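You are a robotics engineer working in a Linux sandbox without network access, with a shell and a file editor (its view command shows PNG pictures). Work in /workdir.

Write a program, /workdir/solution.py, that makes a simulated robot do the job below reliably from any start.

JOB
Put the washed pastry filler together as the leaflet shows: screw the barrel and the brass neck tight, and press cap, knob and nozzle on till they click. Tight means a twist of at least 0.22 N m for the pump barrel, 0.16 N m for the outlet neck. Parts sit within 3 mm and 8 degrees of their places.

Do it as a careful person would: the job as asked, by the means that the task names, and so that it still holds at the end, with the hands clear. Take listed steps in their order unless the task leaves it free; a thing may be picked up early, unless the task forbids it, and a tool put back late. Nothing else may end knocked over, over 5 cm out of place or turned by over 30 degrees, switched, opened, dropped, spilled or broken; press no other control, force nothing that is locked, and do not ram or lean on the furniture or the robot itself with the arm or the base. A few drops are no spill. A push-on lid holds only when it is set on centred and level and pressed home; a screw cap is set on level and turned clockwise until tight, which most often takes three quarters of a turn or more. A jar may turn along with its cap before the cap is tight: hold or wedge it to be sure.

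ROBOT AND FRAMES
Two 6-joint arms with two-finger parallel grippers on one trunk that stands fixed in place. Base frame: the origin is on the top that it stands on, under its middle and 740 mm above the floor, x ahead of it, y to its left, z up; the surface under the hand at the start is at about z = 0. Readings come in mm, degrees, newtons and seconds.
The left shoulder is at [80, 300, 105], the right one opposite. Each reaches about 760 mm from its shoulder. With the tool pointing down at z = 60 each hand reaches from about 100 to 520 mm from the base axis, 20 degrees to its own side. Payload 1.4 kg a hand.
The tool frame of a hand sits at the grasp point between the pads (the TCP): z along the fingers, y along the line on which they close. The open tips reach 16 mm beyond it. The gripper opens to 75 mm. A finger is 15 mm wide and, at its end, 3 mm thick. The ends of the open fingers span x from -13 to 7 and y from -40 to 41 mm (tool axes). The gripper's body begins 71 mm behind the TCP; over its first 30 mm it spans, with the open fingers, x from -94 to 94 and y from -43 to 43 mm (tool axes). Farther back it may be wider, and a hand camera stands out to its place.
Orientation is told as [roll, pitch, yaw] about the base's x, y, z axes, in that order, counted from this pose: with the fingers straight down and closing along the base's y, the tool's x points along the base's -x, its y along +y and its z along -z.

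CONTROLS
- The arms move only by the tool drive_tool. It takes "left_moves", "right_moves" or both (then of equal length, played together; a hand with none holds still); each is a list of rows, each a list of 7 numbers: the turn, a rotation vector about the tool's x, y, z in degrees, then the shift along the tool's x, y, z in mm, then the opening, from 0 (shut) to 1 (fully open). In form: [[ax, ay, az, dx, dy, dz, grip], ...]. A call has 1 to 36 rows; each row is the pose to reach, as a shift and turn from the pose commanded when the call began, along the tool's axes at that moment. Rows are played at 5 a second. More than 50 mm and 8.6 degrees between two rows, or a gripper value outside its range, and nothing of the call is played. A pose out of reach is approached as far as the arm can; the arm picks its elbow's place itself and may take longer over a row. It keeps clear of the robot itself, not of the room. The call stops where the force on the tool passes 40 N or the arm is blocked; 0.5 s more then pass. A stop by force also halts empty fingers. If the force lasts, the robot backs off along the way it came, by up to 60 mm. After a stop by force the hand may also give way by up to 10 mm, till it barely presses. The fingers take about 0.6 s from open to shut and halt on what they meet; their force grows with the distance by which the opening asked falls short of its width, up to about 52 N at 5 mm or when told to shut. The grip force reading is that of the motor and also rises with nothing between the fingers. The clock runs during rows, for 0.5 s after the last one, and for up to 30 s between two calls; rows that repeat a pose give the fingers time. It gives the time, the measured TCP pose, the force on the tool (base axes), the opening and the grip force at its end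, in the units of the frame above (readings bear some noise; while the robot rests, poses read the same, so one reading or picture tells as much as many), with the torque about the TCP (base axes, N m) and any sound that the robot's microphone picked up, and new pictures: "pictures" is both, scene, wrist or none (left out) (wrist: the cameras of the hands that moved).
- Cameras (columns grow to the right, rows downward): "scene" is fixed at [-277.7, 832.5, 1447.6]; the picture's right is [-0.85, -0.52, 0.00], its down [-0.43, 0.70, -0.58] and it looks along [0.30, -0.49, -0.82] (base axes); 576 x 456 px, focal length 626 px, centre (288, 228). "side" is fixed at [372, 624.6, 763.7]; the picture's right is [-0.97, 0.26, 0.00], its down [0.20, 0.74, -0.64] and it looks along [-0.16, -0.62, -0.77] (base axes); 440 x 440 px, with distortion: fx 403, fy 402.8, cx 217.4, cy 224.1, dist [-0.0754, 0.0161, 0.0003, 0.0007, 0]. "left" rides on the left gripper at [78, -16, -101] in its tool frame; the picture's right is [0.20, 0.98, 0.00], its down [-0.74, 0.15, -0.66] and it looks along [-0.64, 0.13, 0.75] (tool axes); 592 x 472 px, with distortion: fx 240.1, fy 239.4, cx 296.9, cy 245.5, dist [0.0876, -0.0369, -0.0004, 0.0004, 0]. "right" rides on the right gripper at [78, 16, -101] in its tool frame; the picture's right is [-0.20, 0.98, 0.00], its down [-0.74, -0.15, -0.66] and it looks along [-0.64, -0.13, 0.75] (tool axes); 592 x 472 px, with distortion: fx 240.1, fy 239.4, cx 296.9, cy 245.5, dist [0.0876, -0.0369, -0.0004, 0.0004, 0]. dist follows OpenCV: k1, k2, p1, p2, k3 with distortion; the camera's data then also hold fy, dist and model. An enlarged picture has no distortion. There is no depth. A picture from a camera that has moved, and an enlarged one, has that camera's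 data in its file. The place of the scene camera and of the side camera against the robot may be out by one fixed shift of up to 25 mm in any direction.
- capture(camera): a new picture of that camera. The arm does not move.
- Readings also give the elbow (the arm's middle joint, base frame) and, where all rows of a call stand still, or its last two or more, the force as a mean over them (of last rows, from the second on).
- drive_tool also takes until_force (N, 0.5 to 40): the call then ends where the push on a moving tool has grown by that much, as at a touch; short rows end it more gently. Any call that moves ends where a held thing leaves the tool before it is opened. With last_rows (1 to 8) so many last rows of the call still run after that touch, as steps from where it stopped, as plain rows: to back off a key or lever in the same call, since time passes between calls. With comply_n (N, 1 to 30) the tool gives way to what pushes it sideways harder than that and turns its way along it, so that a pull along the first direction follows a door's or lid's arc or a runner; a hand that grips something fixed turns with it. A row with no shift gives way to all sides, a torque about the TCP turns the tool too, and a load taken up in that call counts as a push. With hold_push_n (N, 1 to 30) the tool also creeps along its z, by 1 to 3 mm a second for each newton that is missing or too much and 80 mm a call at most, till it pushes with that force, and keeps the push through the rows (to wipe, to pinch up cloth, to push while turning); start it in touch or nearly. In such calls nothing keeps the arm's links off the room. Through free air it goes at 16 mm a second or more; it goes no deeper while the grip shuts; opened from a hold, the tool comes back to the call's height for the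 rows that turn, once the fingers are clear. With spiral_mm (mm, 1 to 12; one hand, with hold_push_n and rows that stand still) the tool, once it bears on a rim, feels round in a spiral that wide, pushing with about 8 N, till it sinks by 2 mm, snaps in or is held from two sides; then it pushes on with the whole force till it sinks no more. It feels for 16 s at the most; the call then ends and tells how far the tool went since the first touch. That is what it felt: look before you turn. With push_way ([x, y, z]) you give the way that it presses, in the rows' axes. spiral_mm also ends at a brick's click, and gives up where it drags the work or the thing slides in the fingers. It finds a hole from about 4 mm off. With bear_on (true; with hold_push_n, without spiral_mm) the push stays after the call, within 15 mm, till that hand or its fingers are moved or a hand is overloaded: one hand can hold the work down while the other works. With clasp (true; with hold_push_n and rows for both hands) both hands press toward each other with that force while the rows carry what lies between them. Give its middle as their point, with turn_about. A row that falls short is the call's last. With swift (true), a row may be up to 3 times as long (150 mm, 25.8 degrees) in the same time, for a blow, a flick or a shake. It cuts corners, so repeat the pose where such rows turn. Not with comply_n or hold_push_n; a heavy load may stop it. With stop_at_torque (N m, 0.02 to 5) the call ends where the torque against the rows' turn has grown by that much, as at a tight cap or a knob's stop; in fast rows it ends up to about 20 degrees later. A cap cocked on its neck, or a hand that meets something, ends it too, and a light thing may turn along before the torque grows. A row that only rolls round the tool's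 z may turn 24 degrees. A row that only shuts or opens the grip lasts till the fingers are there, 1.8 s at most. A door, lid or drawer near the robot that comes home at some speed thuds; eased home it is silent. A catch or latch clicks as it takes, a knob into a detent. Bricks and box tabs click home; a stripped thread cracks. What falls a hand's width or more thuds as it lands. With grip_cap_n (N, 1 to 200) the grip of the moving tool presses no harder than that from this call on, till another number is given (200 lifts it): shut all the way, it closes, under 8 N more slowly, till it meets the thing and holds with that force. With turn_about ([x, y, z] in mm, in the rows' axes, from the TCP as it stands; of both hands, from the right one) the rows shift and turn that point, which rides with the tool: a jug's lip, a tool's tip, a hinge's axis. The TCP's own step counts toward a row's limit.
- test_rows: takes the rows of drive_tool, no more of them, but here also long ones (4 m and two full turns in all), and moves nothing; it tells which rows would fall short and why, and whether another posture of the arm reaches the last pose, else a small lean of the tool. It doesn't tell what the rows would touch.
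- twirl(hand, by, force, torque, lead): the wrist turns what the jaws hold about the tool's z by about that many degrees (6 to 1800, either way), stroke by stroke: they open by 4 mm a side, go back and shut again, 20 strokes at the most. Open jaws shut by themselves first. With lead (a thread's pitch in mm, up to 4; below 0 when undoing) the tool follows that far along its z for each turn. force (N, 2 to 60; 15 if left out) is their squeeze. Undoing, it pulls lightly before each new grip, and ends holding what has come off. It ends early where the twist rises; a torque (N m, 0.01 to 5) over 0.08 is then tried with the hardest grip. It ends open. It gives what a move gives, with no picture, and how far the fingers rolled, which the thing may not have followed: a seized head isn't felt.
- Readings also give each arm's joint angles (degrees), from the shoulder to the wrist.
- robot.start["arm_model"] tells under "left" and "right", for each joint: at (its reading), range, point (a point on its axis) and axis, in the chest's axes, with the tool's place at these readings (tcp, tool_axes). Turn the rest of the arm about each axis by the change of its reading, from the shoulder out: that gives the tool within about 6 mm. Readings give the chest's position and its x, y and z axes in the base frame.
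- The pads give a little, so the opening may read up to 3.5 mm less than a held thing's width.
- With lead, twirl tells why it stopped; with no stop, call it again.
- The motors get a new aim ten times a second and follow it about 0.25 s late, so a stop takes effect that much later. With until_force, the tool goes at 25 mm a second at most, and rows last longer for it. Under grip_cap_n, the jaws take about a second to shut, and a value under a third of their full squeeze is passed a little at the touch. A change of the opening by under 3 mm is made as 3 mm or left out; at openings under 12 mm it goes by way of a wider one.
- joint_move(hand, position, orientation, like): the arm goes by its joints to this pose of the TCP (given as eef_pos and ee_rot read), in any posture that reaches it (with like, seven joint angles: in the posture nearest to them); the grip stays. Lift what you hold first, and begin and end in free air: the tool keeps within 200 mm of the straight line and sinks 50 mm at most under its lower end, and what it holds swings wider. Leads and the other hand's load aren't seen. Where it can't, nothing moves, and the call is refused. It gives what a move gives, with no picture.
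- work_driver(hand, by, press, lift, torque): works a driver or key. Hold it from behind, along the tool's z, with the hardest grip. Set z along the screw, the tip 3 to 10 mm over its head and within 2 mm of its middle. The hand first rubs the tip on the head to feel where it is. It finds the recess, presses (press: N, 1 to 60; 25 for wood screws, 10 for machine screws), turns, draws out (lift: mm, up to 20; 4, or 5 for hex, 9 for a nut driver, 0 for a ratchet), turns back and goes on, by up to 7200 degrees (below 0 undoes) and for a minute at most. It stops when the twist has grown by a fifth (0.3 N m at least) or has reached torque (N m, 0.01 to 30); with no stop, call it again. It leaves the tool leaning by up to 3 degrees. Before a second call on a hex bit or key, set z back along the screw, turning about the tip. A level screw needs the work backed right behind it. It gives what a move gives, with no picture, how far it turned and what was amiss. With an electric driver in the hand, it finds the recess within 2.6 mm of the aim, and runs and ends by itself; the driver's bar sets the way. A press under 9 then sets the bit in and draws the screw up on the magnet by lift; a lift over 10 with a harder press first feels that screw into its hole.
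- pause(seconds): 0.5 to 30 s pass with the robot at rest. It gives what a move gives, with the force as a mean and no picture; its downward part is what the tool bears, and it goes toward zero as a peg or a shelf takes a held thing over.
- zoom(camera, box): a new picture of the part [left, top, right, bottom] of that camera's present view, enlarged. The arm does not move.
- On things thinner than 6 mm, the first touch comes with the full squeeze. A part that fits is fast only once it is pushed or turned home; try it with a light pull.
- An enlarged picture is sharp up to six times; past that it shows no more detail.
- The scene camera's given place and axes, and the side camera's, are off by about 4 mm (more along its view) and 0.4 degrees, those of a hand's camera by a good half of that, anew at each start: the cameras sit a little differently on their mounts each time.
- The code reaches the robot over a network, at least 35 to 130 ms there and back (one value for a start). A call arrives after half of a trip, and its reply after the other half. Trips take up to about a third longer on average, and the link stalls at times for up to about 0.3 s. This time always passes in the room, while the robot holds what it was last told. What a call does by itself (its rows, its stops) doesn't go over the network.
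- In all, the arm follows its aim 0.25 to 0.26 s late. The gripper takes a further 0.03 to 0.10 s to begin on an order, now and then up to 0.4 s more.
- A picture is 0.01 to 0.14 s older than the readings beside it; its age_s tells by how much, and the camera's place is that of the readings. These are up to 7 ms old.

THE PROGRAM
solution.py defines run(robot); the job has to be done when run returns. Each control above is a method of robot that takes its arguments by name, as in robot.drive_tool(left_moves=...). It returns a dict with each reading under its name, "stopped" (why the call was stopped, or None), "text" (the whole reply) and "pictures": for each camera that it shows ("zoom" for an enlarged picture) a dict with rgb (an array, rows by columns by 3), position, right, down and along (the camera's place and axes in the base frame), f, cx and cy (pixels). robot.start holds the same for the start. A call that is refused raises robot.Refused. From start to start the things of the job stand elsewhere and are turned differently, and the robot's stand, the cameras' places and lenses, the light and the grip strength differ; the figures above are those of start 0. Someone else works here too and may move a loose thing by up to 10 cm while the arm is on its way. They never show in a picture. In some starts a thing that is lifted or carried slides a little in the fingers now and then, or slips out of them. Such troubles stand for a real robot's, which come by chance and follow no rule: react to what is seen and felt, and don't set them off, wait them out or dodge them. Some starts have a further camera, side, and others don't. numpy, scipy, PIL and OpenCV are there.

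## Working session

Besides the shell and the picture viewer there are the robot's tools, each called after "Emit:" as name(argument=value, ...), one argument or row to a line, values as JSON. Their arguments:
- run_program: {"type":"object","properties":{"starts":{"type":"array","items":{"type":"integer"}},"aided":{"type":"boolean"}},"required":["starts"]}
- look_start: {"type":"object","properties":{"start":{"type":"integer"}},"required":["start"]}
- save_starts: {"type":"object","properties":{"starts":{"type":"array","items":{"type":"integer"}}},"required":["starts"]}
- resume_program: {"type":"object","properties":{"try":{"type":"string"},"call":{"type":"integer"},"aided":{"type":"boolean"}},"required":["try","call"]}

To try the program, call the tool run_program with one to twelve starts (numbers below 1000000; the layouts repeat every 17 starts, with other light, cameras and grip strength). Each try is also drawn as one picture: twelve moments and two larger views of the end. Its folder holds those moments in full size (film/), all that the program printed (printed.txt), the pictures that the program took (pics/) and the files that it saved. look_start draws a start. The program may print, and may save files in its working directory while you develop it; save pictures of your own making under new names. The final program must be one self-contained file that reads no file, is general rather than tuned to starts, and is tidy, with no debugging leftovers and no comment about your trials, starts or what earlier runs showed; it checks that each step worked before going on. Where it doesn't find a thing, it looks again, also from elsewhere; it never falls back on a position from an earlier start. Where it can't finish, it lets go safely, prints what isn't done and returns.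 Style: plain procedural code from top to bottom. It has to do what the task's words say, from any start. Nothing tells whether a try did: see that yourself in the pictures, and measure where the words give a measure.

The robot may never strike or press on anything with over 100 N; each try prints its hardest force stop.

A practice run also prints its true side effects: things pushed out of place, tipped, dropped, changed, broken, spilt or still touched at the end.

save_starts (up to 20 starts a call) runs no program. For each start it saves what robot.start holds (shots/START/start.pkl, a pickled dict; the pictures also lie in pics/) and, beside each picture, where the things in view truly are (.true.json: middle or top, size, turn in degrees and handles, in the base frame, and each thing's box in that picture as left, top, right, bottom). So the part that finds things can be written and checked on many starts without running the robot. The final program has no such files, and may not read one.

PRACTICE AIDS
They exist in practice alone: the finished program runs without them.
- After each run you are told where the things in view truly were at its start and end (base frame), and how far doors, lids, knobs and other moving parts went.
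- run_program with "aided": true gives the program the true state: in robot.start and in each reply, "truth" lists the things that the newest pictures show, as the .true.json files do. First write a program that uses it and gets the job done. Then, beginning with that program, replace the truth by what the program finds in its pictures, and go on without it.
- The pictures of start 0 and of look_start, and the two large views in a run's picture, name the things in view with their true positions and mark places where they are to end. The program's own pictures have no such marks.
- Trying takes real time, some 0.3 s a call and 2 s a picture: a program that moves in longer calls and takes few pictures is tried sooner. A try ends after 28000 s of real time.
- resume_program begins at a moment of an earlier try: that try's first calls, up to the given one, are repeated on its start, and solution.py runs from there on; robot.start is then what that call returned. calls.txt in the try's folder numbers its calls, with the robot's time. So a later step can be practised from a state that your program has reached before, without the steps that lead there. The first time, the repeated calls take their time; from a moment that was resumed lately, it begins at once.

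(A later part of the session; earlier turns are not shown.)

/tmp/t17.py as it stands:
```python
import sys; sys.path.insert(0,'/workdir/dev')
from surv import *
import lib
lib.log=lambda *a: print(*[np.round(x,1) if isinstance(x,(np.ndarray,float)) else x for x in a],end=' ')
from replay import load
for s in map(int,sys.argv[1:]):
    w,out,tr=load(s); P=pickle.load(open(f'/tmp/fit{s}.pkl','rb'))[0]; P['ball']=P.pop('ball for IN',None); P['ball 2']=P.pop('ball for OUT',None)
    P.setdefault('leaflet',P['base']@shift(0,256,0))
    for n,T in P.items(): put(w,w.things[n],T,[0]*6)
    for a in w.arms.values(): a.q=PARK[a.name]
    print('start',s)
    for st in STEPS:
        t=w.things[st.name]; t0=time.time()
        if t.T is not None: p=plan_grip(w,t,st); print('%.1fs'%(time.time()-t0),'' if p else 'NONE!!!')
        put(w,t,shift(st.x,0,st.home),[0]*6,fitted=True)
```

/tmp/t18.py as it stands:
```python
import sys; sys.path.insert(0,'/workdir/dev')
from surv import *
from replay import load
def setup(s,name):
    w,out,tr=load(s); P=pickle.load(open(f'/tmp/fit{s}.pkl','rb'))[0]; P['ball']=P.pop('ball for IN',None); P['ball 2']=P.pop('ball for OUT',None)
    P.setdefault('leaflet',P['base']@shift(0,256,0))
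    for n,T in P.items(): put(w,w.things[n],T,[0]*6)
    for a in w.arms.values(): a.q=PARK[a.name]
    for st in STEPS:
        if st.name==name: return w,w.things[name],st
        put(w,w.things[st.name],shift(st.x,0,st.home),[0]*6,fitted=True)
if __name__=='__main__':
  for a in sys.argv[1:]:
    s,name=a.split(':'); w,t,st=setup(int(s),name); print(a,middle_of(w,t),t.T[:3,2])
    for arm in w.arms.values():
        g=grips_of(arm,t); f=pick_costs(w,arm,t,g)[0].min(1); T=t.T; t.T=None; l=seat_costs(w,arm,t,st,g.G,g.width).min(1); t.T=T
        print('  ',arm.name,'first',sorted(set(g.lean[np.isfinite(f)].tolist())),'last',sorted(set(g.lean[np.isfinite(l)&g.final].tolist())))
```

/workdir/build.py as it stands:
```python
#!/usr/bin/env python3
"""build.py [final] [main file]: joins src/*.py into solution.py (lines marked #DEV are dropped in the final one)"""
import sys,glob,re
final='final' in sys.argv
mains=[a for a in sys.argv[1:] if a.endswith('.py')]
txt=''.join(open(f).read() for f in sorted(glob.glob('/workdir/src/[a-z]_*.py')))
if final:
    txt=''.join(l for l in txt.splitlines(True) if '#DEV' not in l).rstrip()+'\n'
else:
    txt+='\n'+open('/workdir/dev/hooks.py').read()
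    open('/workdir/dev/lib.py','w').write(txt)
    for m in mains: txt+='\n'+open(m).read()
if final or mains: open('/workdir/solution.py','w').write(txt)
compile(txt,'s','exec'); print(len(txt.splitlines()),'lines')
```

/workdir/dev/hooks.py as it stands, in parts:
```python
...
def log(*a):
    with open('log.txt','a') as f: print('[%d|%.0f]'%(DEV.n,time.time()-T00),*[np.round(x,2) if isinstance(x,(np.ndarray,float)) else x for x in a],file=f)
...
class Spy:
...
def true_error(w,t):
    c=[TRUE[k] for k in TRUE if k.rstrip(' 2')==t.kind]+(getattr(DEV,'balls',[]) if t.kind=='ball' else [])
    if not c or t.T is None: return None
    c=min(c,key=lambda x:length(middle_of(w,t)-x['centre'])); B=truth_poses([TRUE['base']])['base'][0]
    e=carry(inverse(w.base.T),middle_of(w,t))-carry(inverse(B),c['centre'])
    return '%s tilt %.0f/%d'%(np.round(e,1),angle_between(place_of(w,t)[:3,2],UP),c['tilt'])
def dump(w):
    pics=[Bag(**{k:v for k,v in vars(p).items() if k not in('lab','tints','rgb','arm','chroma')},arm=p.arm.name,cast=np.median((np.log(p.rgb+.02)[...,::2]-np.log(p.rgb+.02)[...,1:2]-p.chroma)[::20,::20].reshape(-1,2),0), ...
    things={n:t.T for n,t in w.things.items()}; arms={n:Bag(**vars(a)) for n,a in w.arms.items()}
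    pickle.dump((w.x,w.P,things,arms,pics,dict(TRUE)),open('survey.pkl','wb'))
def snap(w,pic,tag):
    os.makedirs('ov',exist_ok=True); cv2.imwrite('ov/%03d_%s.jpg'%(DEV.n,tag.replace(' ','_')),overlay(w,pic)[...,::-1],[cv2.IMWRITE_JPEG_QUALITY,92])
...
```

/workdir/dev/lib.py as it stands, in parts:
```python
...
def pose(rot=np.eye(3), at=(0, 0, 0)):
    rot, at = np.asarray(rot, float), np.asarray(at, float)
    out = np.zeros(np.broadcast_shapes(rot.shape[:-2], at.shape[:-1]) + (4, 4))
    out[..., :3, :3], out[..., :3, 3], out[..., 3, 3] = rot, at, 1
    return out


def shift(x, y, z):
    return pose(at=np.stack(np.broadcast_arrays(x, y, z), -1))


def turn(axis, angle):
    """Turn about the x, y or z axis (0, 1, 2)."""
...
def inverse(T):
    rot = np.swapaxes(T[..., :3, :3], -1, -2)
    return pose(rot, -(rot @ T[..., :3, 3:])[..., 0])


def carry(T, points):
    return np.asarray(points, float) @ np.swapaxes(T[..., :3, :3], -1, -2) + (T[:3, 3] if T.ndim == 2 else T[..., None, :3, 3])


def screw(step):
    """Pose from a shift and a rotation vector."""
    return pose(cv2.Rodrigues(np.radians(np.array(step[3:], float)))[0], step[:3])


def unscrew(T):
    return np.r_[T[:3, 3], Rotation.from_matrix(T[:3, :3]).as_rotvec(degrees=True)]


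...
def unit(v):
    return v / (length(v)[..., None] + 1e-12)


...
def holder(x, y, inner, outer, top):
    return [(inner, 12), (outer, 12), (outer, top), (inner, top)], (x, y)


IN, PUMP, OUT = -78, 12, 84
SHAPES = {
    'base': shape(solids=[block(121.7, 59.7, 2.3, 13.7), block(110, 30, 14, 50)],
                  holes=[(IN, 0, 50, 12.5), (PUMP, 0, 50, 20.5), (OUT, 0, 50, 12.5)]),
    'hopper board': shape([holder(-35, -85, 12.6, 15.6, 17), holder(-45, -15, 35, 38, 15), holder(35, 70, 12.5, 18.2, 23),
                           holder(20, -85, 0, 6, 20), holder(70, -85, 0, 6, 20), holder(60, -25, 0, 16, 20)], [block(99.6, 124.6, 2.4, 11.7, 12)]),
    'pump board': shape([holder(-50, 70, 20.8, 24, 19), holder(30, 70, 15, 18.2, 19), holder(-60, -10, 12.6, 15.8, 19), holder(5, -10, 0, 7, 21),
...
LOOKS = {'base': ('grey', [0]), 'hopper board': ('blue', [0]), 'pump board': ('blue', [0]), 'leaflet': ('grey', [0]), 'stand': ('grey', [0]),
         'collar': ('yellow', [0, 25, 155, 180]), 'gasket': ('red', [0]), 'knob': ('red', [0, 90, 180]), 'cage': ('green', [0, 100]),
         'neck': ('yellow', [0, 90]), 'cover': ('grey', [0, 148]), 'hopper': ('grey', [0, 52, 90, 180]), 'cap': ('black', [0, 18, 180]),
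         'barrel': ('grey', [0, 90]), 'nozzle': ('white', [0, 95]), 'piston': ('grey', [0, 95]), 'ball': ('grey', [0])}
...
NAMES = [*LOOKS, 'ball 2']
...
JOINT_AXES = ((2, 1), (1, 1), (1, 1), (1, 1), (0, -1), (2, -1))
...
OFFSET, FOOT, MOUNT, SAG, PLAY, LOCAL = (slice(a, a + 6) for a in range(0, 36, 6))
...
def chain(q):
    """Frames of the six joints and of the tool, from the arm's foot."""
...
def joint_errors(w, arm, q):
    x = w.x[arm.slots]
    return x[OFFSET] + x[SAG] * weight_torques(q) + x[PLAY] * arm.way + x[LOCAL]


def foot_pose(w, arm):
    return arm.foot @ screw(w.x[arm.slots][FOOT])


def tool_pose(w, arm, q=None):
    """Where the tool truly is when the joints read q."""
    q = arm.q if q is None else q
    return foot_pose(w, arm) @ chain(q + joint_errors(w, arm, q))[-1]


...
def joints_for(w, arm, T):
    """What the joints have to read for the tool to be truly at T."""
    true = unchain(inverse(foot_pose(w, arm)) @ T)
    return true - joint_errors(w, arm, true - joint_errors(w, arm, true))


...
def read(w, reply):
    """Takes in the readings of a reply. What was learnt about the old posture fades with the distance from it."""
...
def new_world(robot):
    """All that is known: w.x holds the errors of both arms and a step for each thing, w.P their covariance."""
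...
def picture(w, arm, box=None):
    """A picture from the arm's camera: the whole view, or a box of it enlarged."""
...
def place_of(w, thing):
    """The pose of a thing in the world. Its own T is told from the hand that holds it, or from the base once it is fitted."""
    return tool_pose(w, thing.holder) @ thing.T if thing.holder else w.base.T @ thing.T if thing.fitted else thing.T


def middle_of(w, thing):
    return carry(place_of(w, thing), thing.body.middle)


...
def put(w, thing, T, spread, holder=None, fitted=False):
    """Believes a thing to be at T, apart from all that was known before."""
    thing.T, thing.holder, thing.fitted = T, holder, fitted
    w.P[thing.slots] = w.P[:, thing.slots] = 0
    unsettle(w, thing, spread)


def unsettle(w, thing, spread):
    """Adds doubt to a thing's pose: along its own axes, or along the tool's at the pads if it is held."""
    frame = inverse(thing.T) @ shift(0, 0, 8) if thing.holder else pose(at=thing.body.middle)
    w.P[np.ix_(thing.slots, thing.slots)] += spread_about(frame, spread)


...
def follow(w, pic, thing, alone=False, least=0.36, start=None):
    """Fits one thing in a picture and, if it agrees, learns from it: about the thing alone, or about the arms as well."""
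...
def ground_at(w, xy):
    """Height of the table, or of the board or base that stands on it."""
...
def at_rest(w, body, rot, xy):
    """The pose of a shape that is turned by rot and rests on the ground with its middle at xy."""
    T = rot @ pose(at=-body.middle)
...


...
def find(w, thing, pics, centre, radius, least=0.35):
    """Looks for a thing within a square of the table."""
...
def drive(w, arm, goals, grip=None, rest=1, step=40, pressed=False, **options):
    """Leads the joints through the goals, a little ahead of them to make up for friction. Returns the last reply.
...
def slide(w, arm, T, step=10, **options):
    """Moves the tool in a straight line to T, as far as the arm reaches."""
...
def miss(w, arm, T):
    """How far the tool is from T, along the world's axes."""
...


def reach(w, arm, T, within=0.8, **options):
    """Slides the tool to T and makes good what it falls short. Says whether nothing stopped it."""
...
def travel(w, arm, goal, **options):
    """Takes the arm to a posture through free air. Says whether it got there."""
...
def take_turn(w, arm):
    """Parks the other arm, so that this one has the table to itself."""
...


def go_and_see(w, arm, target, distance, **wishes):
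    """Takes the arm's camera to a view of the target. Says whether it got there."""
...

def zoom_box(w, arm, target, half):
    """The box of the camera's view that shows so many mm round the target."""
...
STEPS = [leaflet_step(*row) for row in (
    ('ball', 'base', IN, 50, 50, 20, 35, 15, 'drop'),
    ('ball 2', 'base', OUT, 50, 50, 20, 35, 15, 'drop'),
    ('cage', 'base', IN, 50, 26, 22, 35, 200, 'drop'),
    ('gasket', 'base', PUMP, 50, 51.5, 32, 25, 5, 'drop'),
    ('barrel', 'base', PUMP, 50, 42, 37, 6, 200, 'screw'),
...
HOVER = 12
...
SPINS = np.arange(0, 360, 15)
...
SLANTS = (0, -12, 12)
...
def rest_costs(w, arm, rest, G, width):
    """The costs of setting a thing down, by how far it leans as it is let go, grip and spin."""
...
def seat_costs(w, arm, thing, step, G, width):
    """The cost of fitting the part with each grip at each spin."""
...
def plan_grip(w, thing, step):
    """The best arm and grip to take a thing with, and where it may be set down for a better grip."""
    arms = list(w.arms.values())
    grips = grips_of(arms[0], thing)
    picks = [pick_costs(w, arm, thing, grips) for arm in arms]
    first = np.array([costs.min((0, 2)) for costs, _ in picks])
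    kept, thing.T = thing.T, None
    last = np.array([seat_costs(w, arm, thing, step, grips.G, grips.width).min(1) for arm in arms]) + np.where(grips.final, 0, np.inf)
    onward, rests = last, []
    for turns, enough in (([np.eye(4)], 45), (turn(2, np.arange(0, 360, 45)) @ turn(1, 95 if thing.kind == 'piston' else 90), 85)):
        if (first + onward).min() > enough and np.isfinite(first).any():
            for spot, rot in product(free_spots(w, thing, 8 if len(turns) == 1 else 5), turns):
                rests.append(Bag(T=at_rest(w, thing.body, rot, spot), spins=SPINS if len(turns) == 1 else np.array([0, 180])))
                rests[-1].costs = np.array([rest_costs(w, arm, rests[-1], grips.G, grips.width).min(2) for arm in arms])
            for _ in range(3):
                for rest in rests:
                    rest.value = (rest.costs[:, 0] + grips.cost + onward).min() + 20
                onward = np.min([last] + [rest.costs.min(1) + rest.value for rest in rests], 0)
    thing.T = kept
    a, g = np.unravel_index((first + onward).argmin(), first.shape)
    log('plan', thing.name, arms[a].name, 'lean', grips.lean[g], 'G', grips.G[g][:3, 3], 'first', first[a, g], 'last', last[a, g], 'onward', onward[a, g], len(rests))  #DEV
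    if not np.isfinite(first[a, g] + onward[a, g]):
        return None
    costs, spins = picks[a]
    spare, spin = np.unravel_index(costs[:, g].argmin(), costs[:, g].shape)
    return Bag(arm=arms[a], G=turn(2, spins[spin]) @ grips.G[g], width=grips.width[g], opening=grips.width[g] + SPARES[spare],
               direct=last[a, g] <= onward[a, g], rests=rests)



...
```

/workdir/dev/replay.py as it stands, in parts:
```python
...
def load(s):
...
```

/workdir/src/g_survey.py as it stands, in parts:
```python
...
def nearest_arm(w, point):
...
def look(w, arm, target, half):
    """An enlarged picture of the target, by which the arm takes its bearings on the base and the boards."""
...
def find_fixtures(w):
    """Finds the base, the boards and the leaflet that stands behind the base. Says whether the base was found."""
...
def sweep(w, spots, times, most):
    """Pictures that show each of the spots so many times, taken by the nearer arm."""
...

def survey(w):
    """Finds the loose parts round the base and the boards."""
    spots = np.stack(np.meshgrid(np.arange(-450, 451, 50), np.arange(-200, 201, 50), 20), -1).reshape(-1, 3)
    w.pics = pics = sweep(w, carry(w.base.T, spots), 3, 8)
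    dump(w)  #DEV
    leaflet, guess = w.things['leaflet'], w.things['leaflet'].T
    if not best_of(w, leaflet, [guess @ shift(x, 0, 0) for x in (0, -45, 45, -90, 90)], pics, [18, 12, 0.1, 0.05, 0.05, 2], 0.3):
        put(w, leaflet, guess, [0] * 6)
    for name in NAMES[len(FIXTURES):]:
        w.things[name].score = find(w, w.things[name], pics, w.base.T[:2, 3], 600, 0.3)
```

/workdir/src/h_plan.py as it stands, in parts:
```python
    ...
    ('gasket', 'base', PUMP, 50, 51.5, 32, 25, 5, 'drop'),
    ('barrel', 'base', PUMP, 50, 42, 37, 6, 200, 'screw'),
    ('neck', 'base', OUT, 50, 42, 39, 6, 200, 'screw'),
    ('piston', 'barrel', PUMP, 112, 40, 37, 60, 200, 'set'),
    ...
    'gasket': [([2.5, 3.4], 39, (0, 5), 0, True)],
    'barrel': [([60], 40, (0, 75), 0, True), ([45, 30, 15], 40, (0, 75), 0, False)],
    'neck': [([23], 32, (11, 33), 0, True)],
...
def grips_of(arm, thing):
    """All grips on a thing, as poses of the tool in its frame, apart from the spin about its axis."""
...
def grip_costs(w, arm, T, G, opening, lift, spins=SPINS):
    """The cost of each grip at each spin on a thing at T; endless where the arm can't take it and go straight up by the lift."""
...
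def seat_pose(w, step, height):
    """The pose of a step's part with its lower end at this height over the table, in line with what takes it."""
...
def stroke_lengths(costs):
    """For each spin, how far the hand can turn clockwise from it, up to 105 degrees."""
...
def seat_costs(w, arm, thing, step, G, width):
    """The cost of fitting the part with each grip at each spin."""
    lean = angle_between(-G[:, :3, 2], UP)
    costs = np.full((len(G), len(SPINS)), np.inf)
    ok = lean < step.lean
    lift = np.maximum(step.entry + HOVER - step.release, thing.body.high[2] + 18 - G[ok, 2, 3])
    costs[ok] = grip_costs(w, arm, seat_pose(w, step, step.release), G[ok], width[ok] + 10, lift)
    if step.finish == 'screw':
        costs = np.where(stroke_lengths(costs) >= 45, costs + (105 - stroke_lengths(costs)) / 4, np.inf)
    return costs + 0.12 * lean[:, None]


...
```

```bash
cd /workdir; export OMP_NUM_THREADS=1 OPENBLAS_NUM_THREADS=1; python3 - <<'E'
import re
p='src/h_plan.py'; s=open(p).read()
s=s.replace("('barrel', 'base', PUMP, 50, 42, 37, 6, 200, 'screw')","('barrel', 'base', PUMP, 50, 42, 37, 60, 200, 'screw')")
s=s.replace("('neck', 'base', OUT, 50, 42, 39, 6, 200, 'screw')","('neck', 'base', OUT, 50, 42, 39, 60, 200, 'screw')")
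s=s.replace("""    if step.finish == 'screw':
        costs = np.where(stroke_lengths(costs) >= 45, costs + (105 - stroke_lengths(costs)) / 4, np.inf)
""","")
s=s.replace("'barrel': [([60], 40, (0, 75), 0, True), ([45, 30, 15], 40, (0, 75), 0, False)]","'barrel': [([62, 50], 40, (0, 75), 0, True), ([35, 15], 40, (0, 75), 0, False)]")
open(p,'w').write(s)
E
python3 build.py; cat > /tmp/t19.py <<'E'
import sys; sys.path.insert(0,'/tmp')
from t18 import *
for s in (0,1,2,7,9,10,13):
  for name in ('barrel','neck'):
    w,t,st=setup(s,name); t.T=None
    S=seat_pose(w,st,42); out=[]
    for arm in w.arms.values():
        g=grips_of(arm,t); c=grip_costs(w,arm,S,g.G,g.width+10,0); L=stroke_lengths(c).max(1)
        out.append({int(l):int(L[(g.lean==l)&g.final].max(initial=0)) for l in (-30,-20,-10,0,10,20,30,44)})
    print(s,name,*out)
E
python3 /tmp/t19.py; python3 /tmp/t17.py 0 3 | cut -c1-150; python3 -c "
import pickle;d=pickle.load(open('shots/0/start.pkl','rb'));print([j['range'] for j in d['arm_model']['left']['joints']] if 'joints' in d['arm_model']['left'] else d['arm_model']['left']['range'])"
```

```text
1277 lines
0 barrel {-30: 105, -20: 105, -10: 105, 0: 105, 10: 45, 20: 30, 30: 30, 44: 15} {-30: 105, -20: 105, -10: 105, 0: 90, 10: 45, 20: 30, 30: 30, 44: 30}
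0 neck {-30: 105, -20: 105, -10: 105, 0: 30, 10: 15, 20: 15, 30: 15, 44: 15} {-30: 105, -20: 105, -10: 105, 0: 105, 10: 90, 20: 60, 30: 45, 44: 45}
1 barrel {-30: 105, -20: 105, -10: 105, 0: 105, 10: 105, 20: 75, 30: 60, 44: 45} {-30: 0, -20: 0, -10: 0, 0: 0, 10: 0, 20: 0, 30: 0, 44: 0}
1 neck {-30: 105, -20: 105, -10: 105, 0: 105, 10: 105, 20: 75, 30: 45, 44: 45} {-30: 105, -20: 75, -10: 0, 0: 0, 10: 0, 20: 15, 30: 15, 44: 15}
2 barrel {-30: 105, -20: 105, -10: 0, 0: 0, 10: 0, 20: 0, 30: 15, 44: 15} {-30: 105, -20: 105, -10: 105, 0: 105, 10: 90, 20: 60, 30: 45, 44: 45}
2 neck {-30: 90, -20: 0, -10: 0, 0: 0, 10: 0, 20: 0, 30: 0, 44: 0} {-30: 105, -20: 105, -10: 105, 0: 105, 10: 105, 20: 90, 30: 60, 44: 45}
7 barrel {-30: 105, -20: 105, -10: 105, 0: 105, 10: 60, 20: 45, 30: 30, 44: 30} {-30: 105, -20: 105, -10: 105, 0: 15, 10: 15, 20: 30, 30: 30, 44: 30}
7 neck {-30: 105, -20: 105, -10: 105, 0: 105, 10: 45, 20: 30, 30: 30, 44: 15} {-30: 105, -20: 105, -10: 90, 0: 105, 10: 60, 20: 45, 30: 30, 44: 30}
9 barrel {-30: 105, -20: 105, -10: 105, 0: 15, 10: 15, 20: 30, 30: 30, 44: 15} {-30: 105, -20: 105, -10: 105, 0: 105, 10: 60, 20: 45, 30: 30, 44: 30}
9 neck {-30: 105, -20: 105, -10: 0, 0: 0, 10: 0, 20: 15, 30: 15, 44: 15} {-30: 105, -20: 105, -10: 105, 0: 105, 10: 105, 20: 75, 30: 45, 44: 45}
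10 barrel {-30: 105, -20: 105, -10: 105, 0: 105, 10: 90, 20: 60, 30: 45, 44: 45} {-30: 105, -20: 105, -10: 0, 0: 0, 10: 0, 20: 15, 30: 15, 44: 15}
10 neck {-30: 105, -20: 105, -10: 105, 0: 105, 10: 75, 20: 45, 30: 45, 44: 0} {-30: 105, -20: 105, -10: 90, 0: 90, 10: 45, 20: 30, 30: 30, 44: 30}
13 barrel {-30: 105, -20: 0, -10: 0, 0: 0, 10: 0, 20: 0, 30: 0, 44: 0} {-30: 105, -20: 105, -10: 105, 0: 105, 10: 60, 20: 45, 30: 30, 44: 30}
13 neck {-30: 0, -20: 0, -10: 0, 0: 0, 10: 0, 20: 0, 30: 0, 44: 0} {-30: 105, -20: 105, -10: 105, 0: 105, 10: 60, 20: 45, 30: 45, 44: 0}
start 0
plan ball left lean 0 G [-1.  0. 19.] first 18.9 last 5.1 onward 5.1 0 0.2s 
plan ball 2 left lean 0 G [-1.  0. 19.] first 18.7 last 8.1 onward 8.1 0 0.2s 
plan cage left lean 0 G [-1.  0. 45.] first 10.0 last 4.4 onward 4.4 0 0.3s 
plan gasket left lean 0 G [-1.   0.  17.4] first 17.6 last 6.1 onward 6.1 0 0.1s 
plan barrel left lean 44 G [ 6.9  0.  70.6] first 16.3 last 9.2 onward 9.2 0 0.8s 
plan neck left lean -129 G [-7.9  0.  15.3] first 14.7 last inf onward 41.2 48 2.9s 
plan piston right lean -30 G [ -2.4   0.  104.1] first 7.9 last 5.6 onward 5.6 0 0.5s 
plan cap right lean -20 G [-4.7  0.  18. ] first 16.9 last 5.2 onward 5.2 0 0.2s 
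plan knob right lean -150 G [-4.6  0.   3. ] first 12.0 last inf onward 54.0 48 2.7s 
plan nozzle right lean -90 G [-11.   0.  11.] first 23.1 last inf onward 43.8 48 4.6s 
plan collar right lean 10 G [ 0.9  0.  18. ] first 15.2 last 5.9 onward 5.9 0 0.1s 
plan hopper left lean -30 G [-2.4 36.2 79.1] first 8.1 last 4.6 onward 4.6 0 0.1s 
plan cover left lean -20 G [-4.7  0.  31. ] first 11.4 last 4.2 onward 4.2 0 0.1s 
start 3
plan ball left lean 0 G [-1.  0. 19.] first 18.7 last 5.1 onward 5.1 0 0.2s 
plan ball 2 left lean 0 G [-1.  0. 19.] first 19.1 last 8.1 onward 8.1 0 0.2s 
plan cage left lean 0 G [-1.  0. 45.] first 10.1 last 4.4 onward 4.4 0 0.4s 
plan gasket left lean 0 G [-1.   0.  17.4] first 16.1 last 6.1 onward 6.1 0 0.1s 
plan barrel right lean 44 G [ 1.4  0.  64.9] first 8.2 last 9.3 onward 9.3 0 0.8s 
plan neck right lean -58 G [-9.9  0.  28. ] first 10.7 last 9.7 onward 9.7 0 0.2s 
plan piston right lean -30 G [ -2.4   0.  104.1] first 7.9 last 5.6 onward 5.6 0 0.5s 
plan cap right lean 30 G [ 4.6  0.  18. ] first 13.8 last 8.5 onward 8.5 0 0.2s 
plan knob right lean -20 G [-4.7  0.  23. ] first 11.1 last 4.9 onward 4.9 0 0.2s 
plan nozzle right lean 51 G [ 7.9  0.  19.7] first 12.7 last 11.3 onward 11.3 0 0.4s 
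plan collar right lean -20 G [-4.7  0.  17. ] first 16.6 last 5.7 onward 5.7 0 0.2s 
plan hopper left lean -30 G [-2.4 36.2 79.1] first 8.0 last 4.6 onward 4.6 0 0.1s 
plan cover left lean -20 G [-4.7  0.  31. ] first 11.4 last 4.2 onward 4.2 0 0.1s 
[[-148.0, 173.0], [-88.0, 118.0], [0.0, 0.0], [2.0, 175.0], [-88.0, 88.0], [2.0, 178.0], [-118.0, 118.0]]
```

```bash
cd /workdir; export OMP_NUM_THREADS=1 OPENBLAS_NUM_THREADS=1; cat > src/i_handle.py <<'E'
# ---------------------------------------------------------------- taking and setting down

def seen(w, pic, thing, **options):
    found = follow(w, pic, thing, **options)
    log('  see', thing.name, found and (round(found.match, 2), round(found.share, 2), round(found.surprise, 1), found.step.round(1)), pic.marks, true_error(w, thing))  #DEV
    snap(w, pic, thing.name)  #DEV
    return bool(found and found.good)


def close_looks(w, point, distance, half, slants):
    """Pictures of a place from several sides."""
    arm, pics = nearest_arm(w, point), []
    take_turn(w, arm)
    for slant in slants:
        if go_and_see(w, arm, point, distance, slant=slant, avoid=[pic.pose[:3, 3] - point for pic in pics]):
            pics.append(look(w, arm, point, half))
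    return pics


def inspect(w, thing):
    """Finds out exactly how a loose thing lies; looks farther and farther round if it is gone. Says whether it was found."""
    point = None if thing.T is None else middle_of(w, thing)
    for radius in (0, 150, 600):
        if radius == 150 and point is not None:
            find(w, thing, close_looks(w, point, 300, 190, (10, 30, 30)), point, radius, 0.3)
        elif radius:
            find(w, thing, sweep(w, table_spots(w), 3, 8), w.base.T[:2, 3], radius, 0.3)
        if thing.T is not None:
            point = middle_of(w, thing)
            pics = close_looks(w, point, 170 + thing.body.size, 70 + thing.body.size, (15, 45))
            score = find(w, thing, pics, point, 30) if pics else 0
            log('inspect', thing.name, radius, score, true_error(w, thing))  #DEV
            for i, pic in enumerate(pics): snap(w, pic, thing.name + '_i%d' % i)  #DEV
            if score:
                return True
    return False


def set_fingers(w, arm, gap, squeeze=200):
    return drive(w, arm, [], grip=gap, rest=3, grip_cap_n=squeeze)


def holds(arm, width):
    return max(width - 6, 0.4 * width) < arm.gap < width + 3


def between_pads(thing, T, aside):
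    """The pose, in the tool's frame, that a thing at about T takes as the fingers close on it."""
    pinch = carry(T, [0, 0, carry(inverse(T), [0, 0, 8])[2]])
    axis = unit(T[:3, 2] * [1, 0, 1])
    side = np.sign(T[1, 1]) * np.array([0, 1, 0])
    return pose(np.c_[np.cross(side, axis), side, axis], pinch * [1, 0, 1] - aside * side) @ inverse(T) @ pose(T[:3, :3], T[:3, 3] - (pinch - T[:3, 3]) * 0) @ shift(0, 0, -carry(inverse(T), pinch)[2])


def pick(w, thing, plan, squeeze):
    """Takes a thing and lifts it. Says whether it is in the hand."""
    arm = plan.arm
    take_turn(w, arm)
    set_fingers(w, arm, plan.opening)
    if not travel(w, arm, joints_for(w, arm, shift(0, 0, 45) @ thing.T @ plan.G)):
        return False
    for height in (20, 0):
        if not seen(w, look(w, arm, middle_of(w, thing), thing.body.size + 30), thing):
            return False
        if not reach(w, arm, shift(0, 0, height) @ thing.T @ plan.G, until_force=22):
            slide(w, arm, shift(0, 0, 45) @ thing.T @ plan.G)
            return False
    G = inverse(thing.T) @ tool_pose(w, arm)
    log('  close', thing.name, unscrew(inverse(plan.G) @ G))  #DEV
    set_fingers(w, arm, 0, squeeze)
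    log('  gap', arm.gap, plan.width)  #DEV
    if holds(arm, plan.width):
        off = unscrew(inverse(plan.G) @ G)
        put(w, thing, inverse(plan.G @ screw(off * [1, 0, 1, 0, 1, 0])), [2, 0.5, 2, 2, 5, 2], holder=arm)
        arm.load, arm.width = thing, plan.width
    else:
        set_fingers(w, arm, plan.opening)
    slide(w, arm, shift(0, 0, 45) @ tool_pose(w, arm))
    shake(w, arm)
    return bool(arm.load) and in_hand(w, arm)


def shake(w, arm, degrees=0.25):
    """Allows for the arm's bending under a load that has changed."""
    w.P[arm.slots[LOCAL], arm.slots[LOCAL]] += degrees ** 2


def in_hand(w, arm, target=None):
    """Looks how the part sits in the fingers. If it is gone, it counts as lying below them. Says whether it is there."""
    thing = arm.load
    if holds(arm, arm.width):
        pic = look(w, arm, middle_of(w, thing) if target is None else target, thing.body.size + 40)
        for spread in ([0.5, 0.1, 0.5, 0.3, 1.5, 0.3], [4, 1, 4, 3, 15, 3]):
            unsettle(w, thing, spread)
            if seen(w, pic, thing):
                break
        return True
    put(w, thing, at_rest(w, thing.body, np.eye(4), middle_of(w, thing)), [0] * 6)
    arm.load = None
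    return False


def let_go(w, arm, spare, lift):
    """Opens the fingers and draws the hand up."""
    thing = arm.load
    set_fingers(w, arm, arm.width + spare)
    if thing:
        put(w, thing, place_of(w, thing), [1.5, 1.5, 2, 4, 4, 4])
    arm.load = None
    shake(w, arm)
    slide(w, arm, shift(0, 0, lift) @ tool_pose(w, arm))


def set_down(w, arm, rests):
    """Stands or lays the held part where it can be taken again with a better grip."""
    thing, G = arm.load, inverse(arm.load.T)
    costs = [rest_costs(w, arm, rest, G[None], np.array([arm.width]))[:, 0] + rest.value for rest in rests]
    for i in np.argsort([cost.min() for cost in costs])[:4]:
        slant, spin = np.unravel_index(costs[i].argmin(), costs[i].shape)
        T = shift(0, 0, abs(SLANTS[slant]) / 6) @ rests[i].T @ turn(2, rests[i].spins[spin])
        log('  set down', T[:3, 3], SLANTS[slant], costs[i].min())  #DEV
        if np.isfinite(costs[i].min()) and travel(w, arm, joints_for(w, arm, shift(0, 0, 45) @ T @ G @ turn(1, SLANTS[slant]))):
            if in_hand(w, arm):
                goal = T @ inverse(thing.T) @ turn(1, SLANTS[slant])
                depth = carry(goal @ thing.T, thing.body.skin)[:, 2].min() - ground_at(w, T[:2, 3])
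                reach(w, arm, shift(0, 0, 8 - depth) @ goal, until_force=22)
                slide(w, arm, shift(0, 0, -1.5 - depth) @ goal, step=3, until_force=15)
                let_go(w, arm, 14, 45)
            return True
    return False


E
python3 - <<'E'
p='/workdir/src/i_handle.py'; s=open(p).read()
a=s.index('def between_pads'); b=s.index('def pick(')
s=s[:a]+s[b:]
open(p,'w').write(s)
p='/workdir/src/g_survey.py'; s=open(p).read()
s=s.replace('''def survey(w):
    """Finds the loose parts round the base and the boards."""
    spots = np.stack(np.meshgrid(np.arange(-450, 451, 50), np.arange(-200, 201, 50), 20), -1).reshape(-1, 3)
    w.pics = pics = sweep(w, carry(w.base.T, spots), 3, 8)
''','''def table_spots(w):
    return carry(w.base.T, np.stack(np.meshgrid(np.arange(-450, 451, 50), np.arange(-200, 201, 50), 20), -1).reshape(-1, 3))


def survey(w):
    """Finds the loose parts round the base and the boards."""
    w.pics = pics = sweep(w, table_spots(w), 3, 8)
''')
open(p,'w').write(s)
E
cat > src/j_fit.py <<'E'
# ---------------------------------------------------------------- fitting

GIVE = np.array([0.18, 0.14, 0.17, 1.4, 1.5, 4.0])


def pushing(w, arm, q, point, force):
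    """The aim of the joints with which a point of the tool, held up at the posture q, pushes down with a force."""
    frames = chain(q + joint_errors(w, arm, q))
    at, down = carry(frames[-1], point), -force * foot_pose(w, arm)[2, :3]
    torques = [sign * np.cross(at - frame[:3, 3], down) @ frame[:3, axis] / 1000 for frame, (axis, sign) in zip(frames, JOINT_AXES)]
    return q + (GIVE + np.maximum(w.x[arm.slots][SAG], 0)) * torques


def line_up(w, arm, step, spin, heights):
    """Brings the held part over its seat by sight. Says whether it is still in the hand."""
    for height in heights:
        reach(w, arm, seat_pose(w, step, height) @ turn(2, spin) @ inverse(arm.load.T), until_force=22)
        if not in_hand(w, arm, seat_pose(w, step, height)[:3, 3]):
            return False
        log('  over seat', unscrew(inverse(seat_pose(w, step, height) @ turn(2, spin)) @ place_of(w, arm.load)))  #DEV
    return True


def bring(w, arm, step):
    """Carries the held part over its seat. Returns the spin at which it is to go in, or None."""
    thing = arm.load
    costs = seat_costs(w, arm, thing, step, inverse(thing.T)[None], np.array([arm.width]))[0]
    for i in np.argsort(costs)[:4]:
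        above = seat_pose(w, step, step.entry + HOVER) @ turn(2, SPINS[i]) @ inverse(thing.T)
        if np.isfinite(costs[i]) and travel(w, arm, joints_for(w, arm, above)):
            return SPINS[i]
    return None


def insert(w, arm, step, spin):
    thing = arm.load
    if not line_up(w, arm, step, spin, (step.entry + HOVER, step.entry + 4)):
        return False

    def goal(height):
        return seat_pose(w, step, height) @ turn(2, spin) @ inverse(thing.T)

    reach(w, arm, goal(step.entry + 3), within=0.5)
    for height in (max(step.entry - 6, step.release), step.release):
        slide(w, arm, goal(height), step=2, until_force=18)
        log('  down', height, miss(w, arm, goal(height)), arm.force, true_error(w, thing))  #DEV
    pic = picture(w, arm, zoom_box(w, arm, middle_of(w, thing), 60)); snap(w, pic, 'in')  #DEV
    log('  true', TRUE.get(thing.kind), getattr(DEV, 'balls', None) if thing.kind == 'ball' else '')  #DEV
    let_go(w, arm, 10, max(25, thing.body.high[2] + 18 - inverse(thing.T)[2, 3]))
    put(w, thing, inverse(w.base.T) @ seat_pose(w, step, step.home) @ turn(2, spin), [0.5, 0.5, 2, 1, 1, 5], fitted=True)
    return True


def check(w, thing, step):
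    for pic in close_looks(w, middle_of(w, thing), 170, 70, (5,) if step.home < 35 else (40,)):
        seen(w, pic, thing)
    log('  true', TRUE.get(thing.kind), getattr(DEV, 'balls', None) if thing.kind == 'ball' else '')  #DEV
    return True


def do_step(w, step):
    thing = w.things[step.name]
    for _ in range(6):
        checkpoint(w, step)  #DEV
        if not inspect(w, thing):
            return False
        plan = plan_grip(w, thing, step)
        if not plan:
            return False
        if not pick(w, thing, plan, step.squeeze):
            continue
        spin = bring(w, plan.arm, step) if plan.direct else None
        if spin is None:
            if not set_down(w, plan.arm, plan.rests):
                return False
        elif insert(w, plan.arm, step, spin) and check(w, thing, step):
            return True
    return False
E
cat >> dev/hooks.py <<'E'
def pack(w):
    things={n:dict(T=t.T,holder=t.holder and t.holder.name,fitted=t.fitted) for n,t in w.things.items()}
    arms={n:Bag(**dict(vars(a),load=a.load and a.load.name)) for n,a in w.arms.items()}
    return (w.x,w.P,things,arms,dict(TRUE))
def checkpoint(w,step,tag=''):
    os.makedirs('cp',exist_ok=True); pickle.dump(pack(w),open('cp/%04d.pkl'%DEV.n,'wb')); log('== CP',DEV.n,step.name,tag)
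def restore(robot,path):
    x,P,things,arms,TR=pickle.load(open(path,'rb'))[:5]; TRUE.update(TR if isinstance(TR,dict) else {})
    w=Bag(robot=robot and Spy(robot),arms=arms,things={},x=x,P=P); DEV.n=int(os.path.basename(path)[:-4])
    for i,name in enumerate(NAMES):
        kind=name.rstrip(' 2'); v=things[name]
        w.things[name]=Bag(name=name,kind=kind,body=SHAPES[kind],colour=LOOKS[kind][0],slots=np.arange(6)+72+6*i,T=v['T'],holder=arms.get(v['holder']),fitted=v['fitted'])
    for a in arms.values(): a.load=w.things.get(a.load)
    w.base=w.things['base']; return w
E
cat > exp/e6.py <<'E'
def run(robot):
    w=new_world(Spy(robot))
    if not find_fixtures(w): return
    survey(w)
    for t in w.things.values(): log(t.name,round(getattr(t,'score',0),2),true_error(w,t))
    for step in STEPS[:5]:
        if not do_step(w,step): print('failed',step.name); break
    checkpoint(w,STEPS[4],'end')
E
python3 build.py exp/e6.py
```

```text
1505 lines
```

Emit:
run_program(
  starts=[3],
  aided=true,
)

```text
start 3: the program ran to its end; ended at 492 s after 261 calls; force stops 0; side effects: none; picture: runs/014_start3/film.png
truly, at the start (base frame, mm): valve ball middle [265.0, 204.0, 27.0], turned -91.0 degrees; valve ball middle [266.0, 254.0, 27.0], turned -91.0 degrees; valve cage middle [313.0, 277.0, 35.0], turned 78.0 degrees; hopper middle [412.0, 204.0, 56.0], turned -117.0 degrees; hopper cover middle [411.0, 354.0, 27.0], turned 151.0 degrees; gasket middle [325.0, 213.0, 23.0], turned -91.0 degrees; piston middle [457.0, -182.0, 70.0], turned 178.0 degrees; drip collar middle [250.0, -373.0, 15.0], turned -76.0 degrees; pump barrel middle [387.0, -151.0, 32.0], turned 109.0 degrees; barrel cap middle [213.0, -281.0, 17.0],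 turned 16.0 degrees; plunger knob middle [411.0, -329.0, 25.0], turned -33.0 degrees; outlet neck middle [213.0, -123.0, 16.0], turned -20.0 degrees; nozzle middle [440.0, -235.0, 23.0], turned -104.0 degrees; hopper board middle [351.0, 273.0, 12.0], turned -91.0 degrees; pump board middle [340.0, -255.0, 11.0], turned -90.0 degrees; pastry filler base middle [345.0, 15.0, 25.0], turned -90.0 degrees
truly, at the end (base frame, mm): valve ball middle [345.0, 93.0, 27.0], turned -121.0 degrees; valve ball middle [345.0, -69.0, 27.0], turned -132.0 degrees; valve cage middle [354.0, 89.0, 64.0], turned -23.0 degrees; hopper middle [412.0, 204.0, 56.0], turned -117.0 degrees; hopper cover middle [411.0, 354.0, 27.0], turned 151.0 degrees; gasket middle [345.0, 3.0, 37.0], turned 73.0 degrees; piston middle [457.0, -182.0, 70.0], turned 178.0 degrees; drip collar middle [250.0, -373.0, 15.0], turned -76.0 degrees; pump barrel middle [382.0, -141.0, 29.0], turned 77.0 degrees; barrel cap middle [212.0, -281.0, 17.0], turned 16.0 degrees; plunger knob middle [411.0, -329.0, 25.0], turned -33.0 degrees; outlet neck middle [213.0, -123.0, 16.0], turned -20.0 degrees; nozzle middle [440.0, -235.0, 23.0], turned -104.0 degrees; pump board middle [340.0, -255.0, 11.0], turned -90.0 degrees; pastry filler base middle [345.0, 15.0, 25.0], turned -90.0 degrees; filler leaflet middle [601.0, 23.0, 133.0], turned -89.0 degrees
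failed barrel
```

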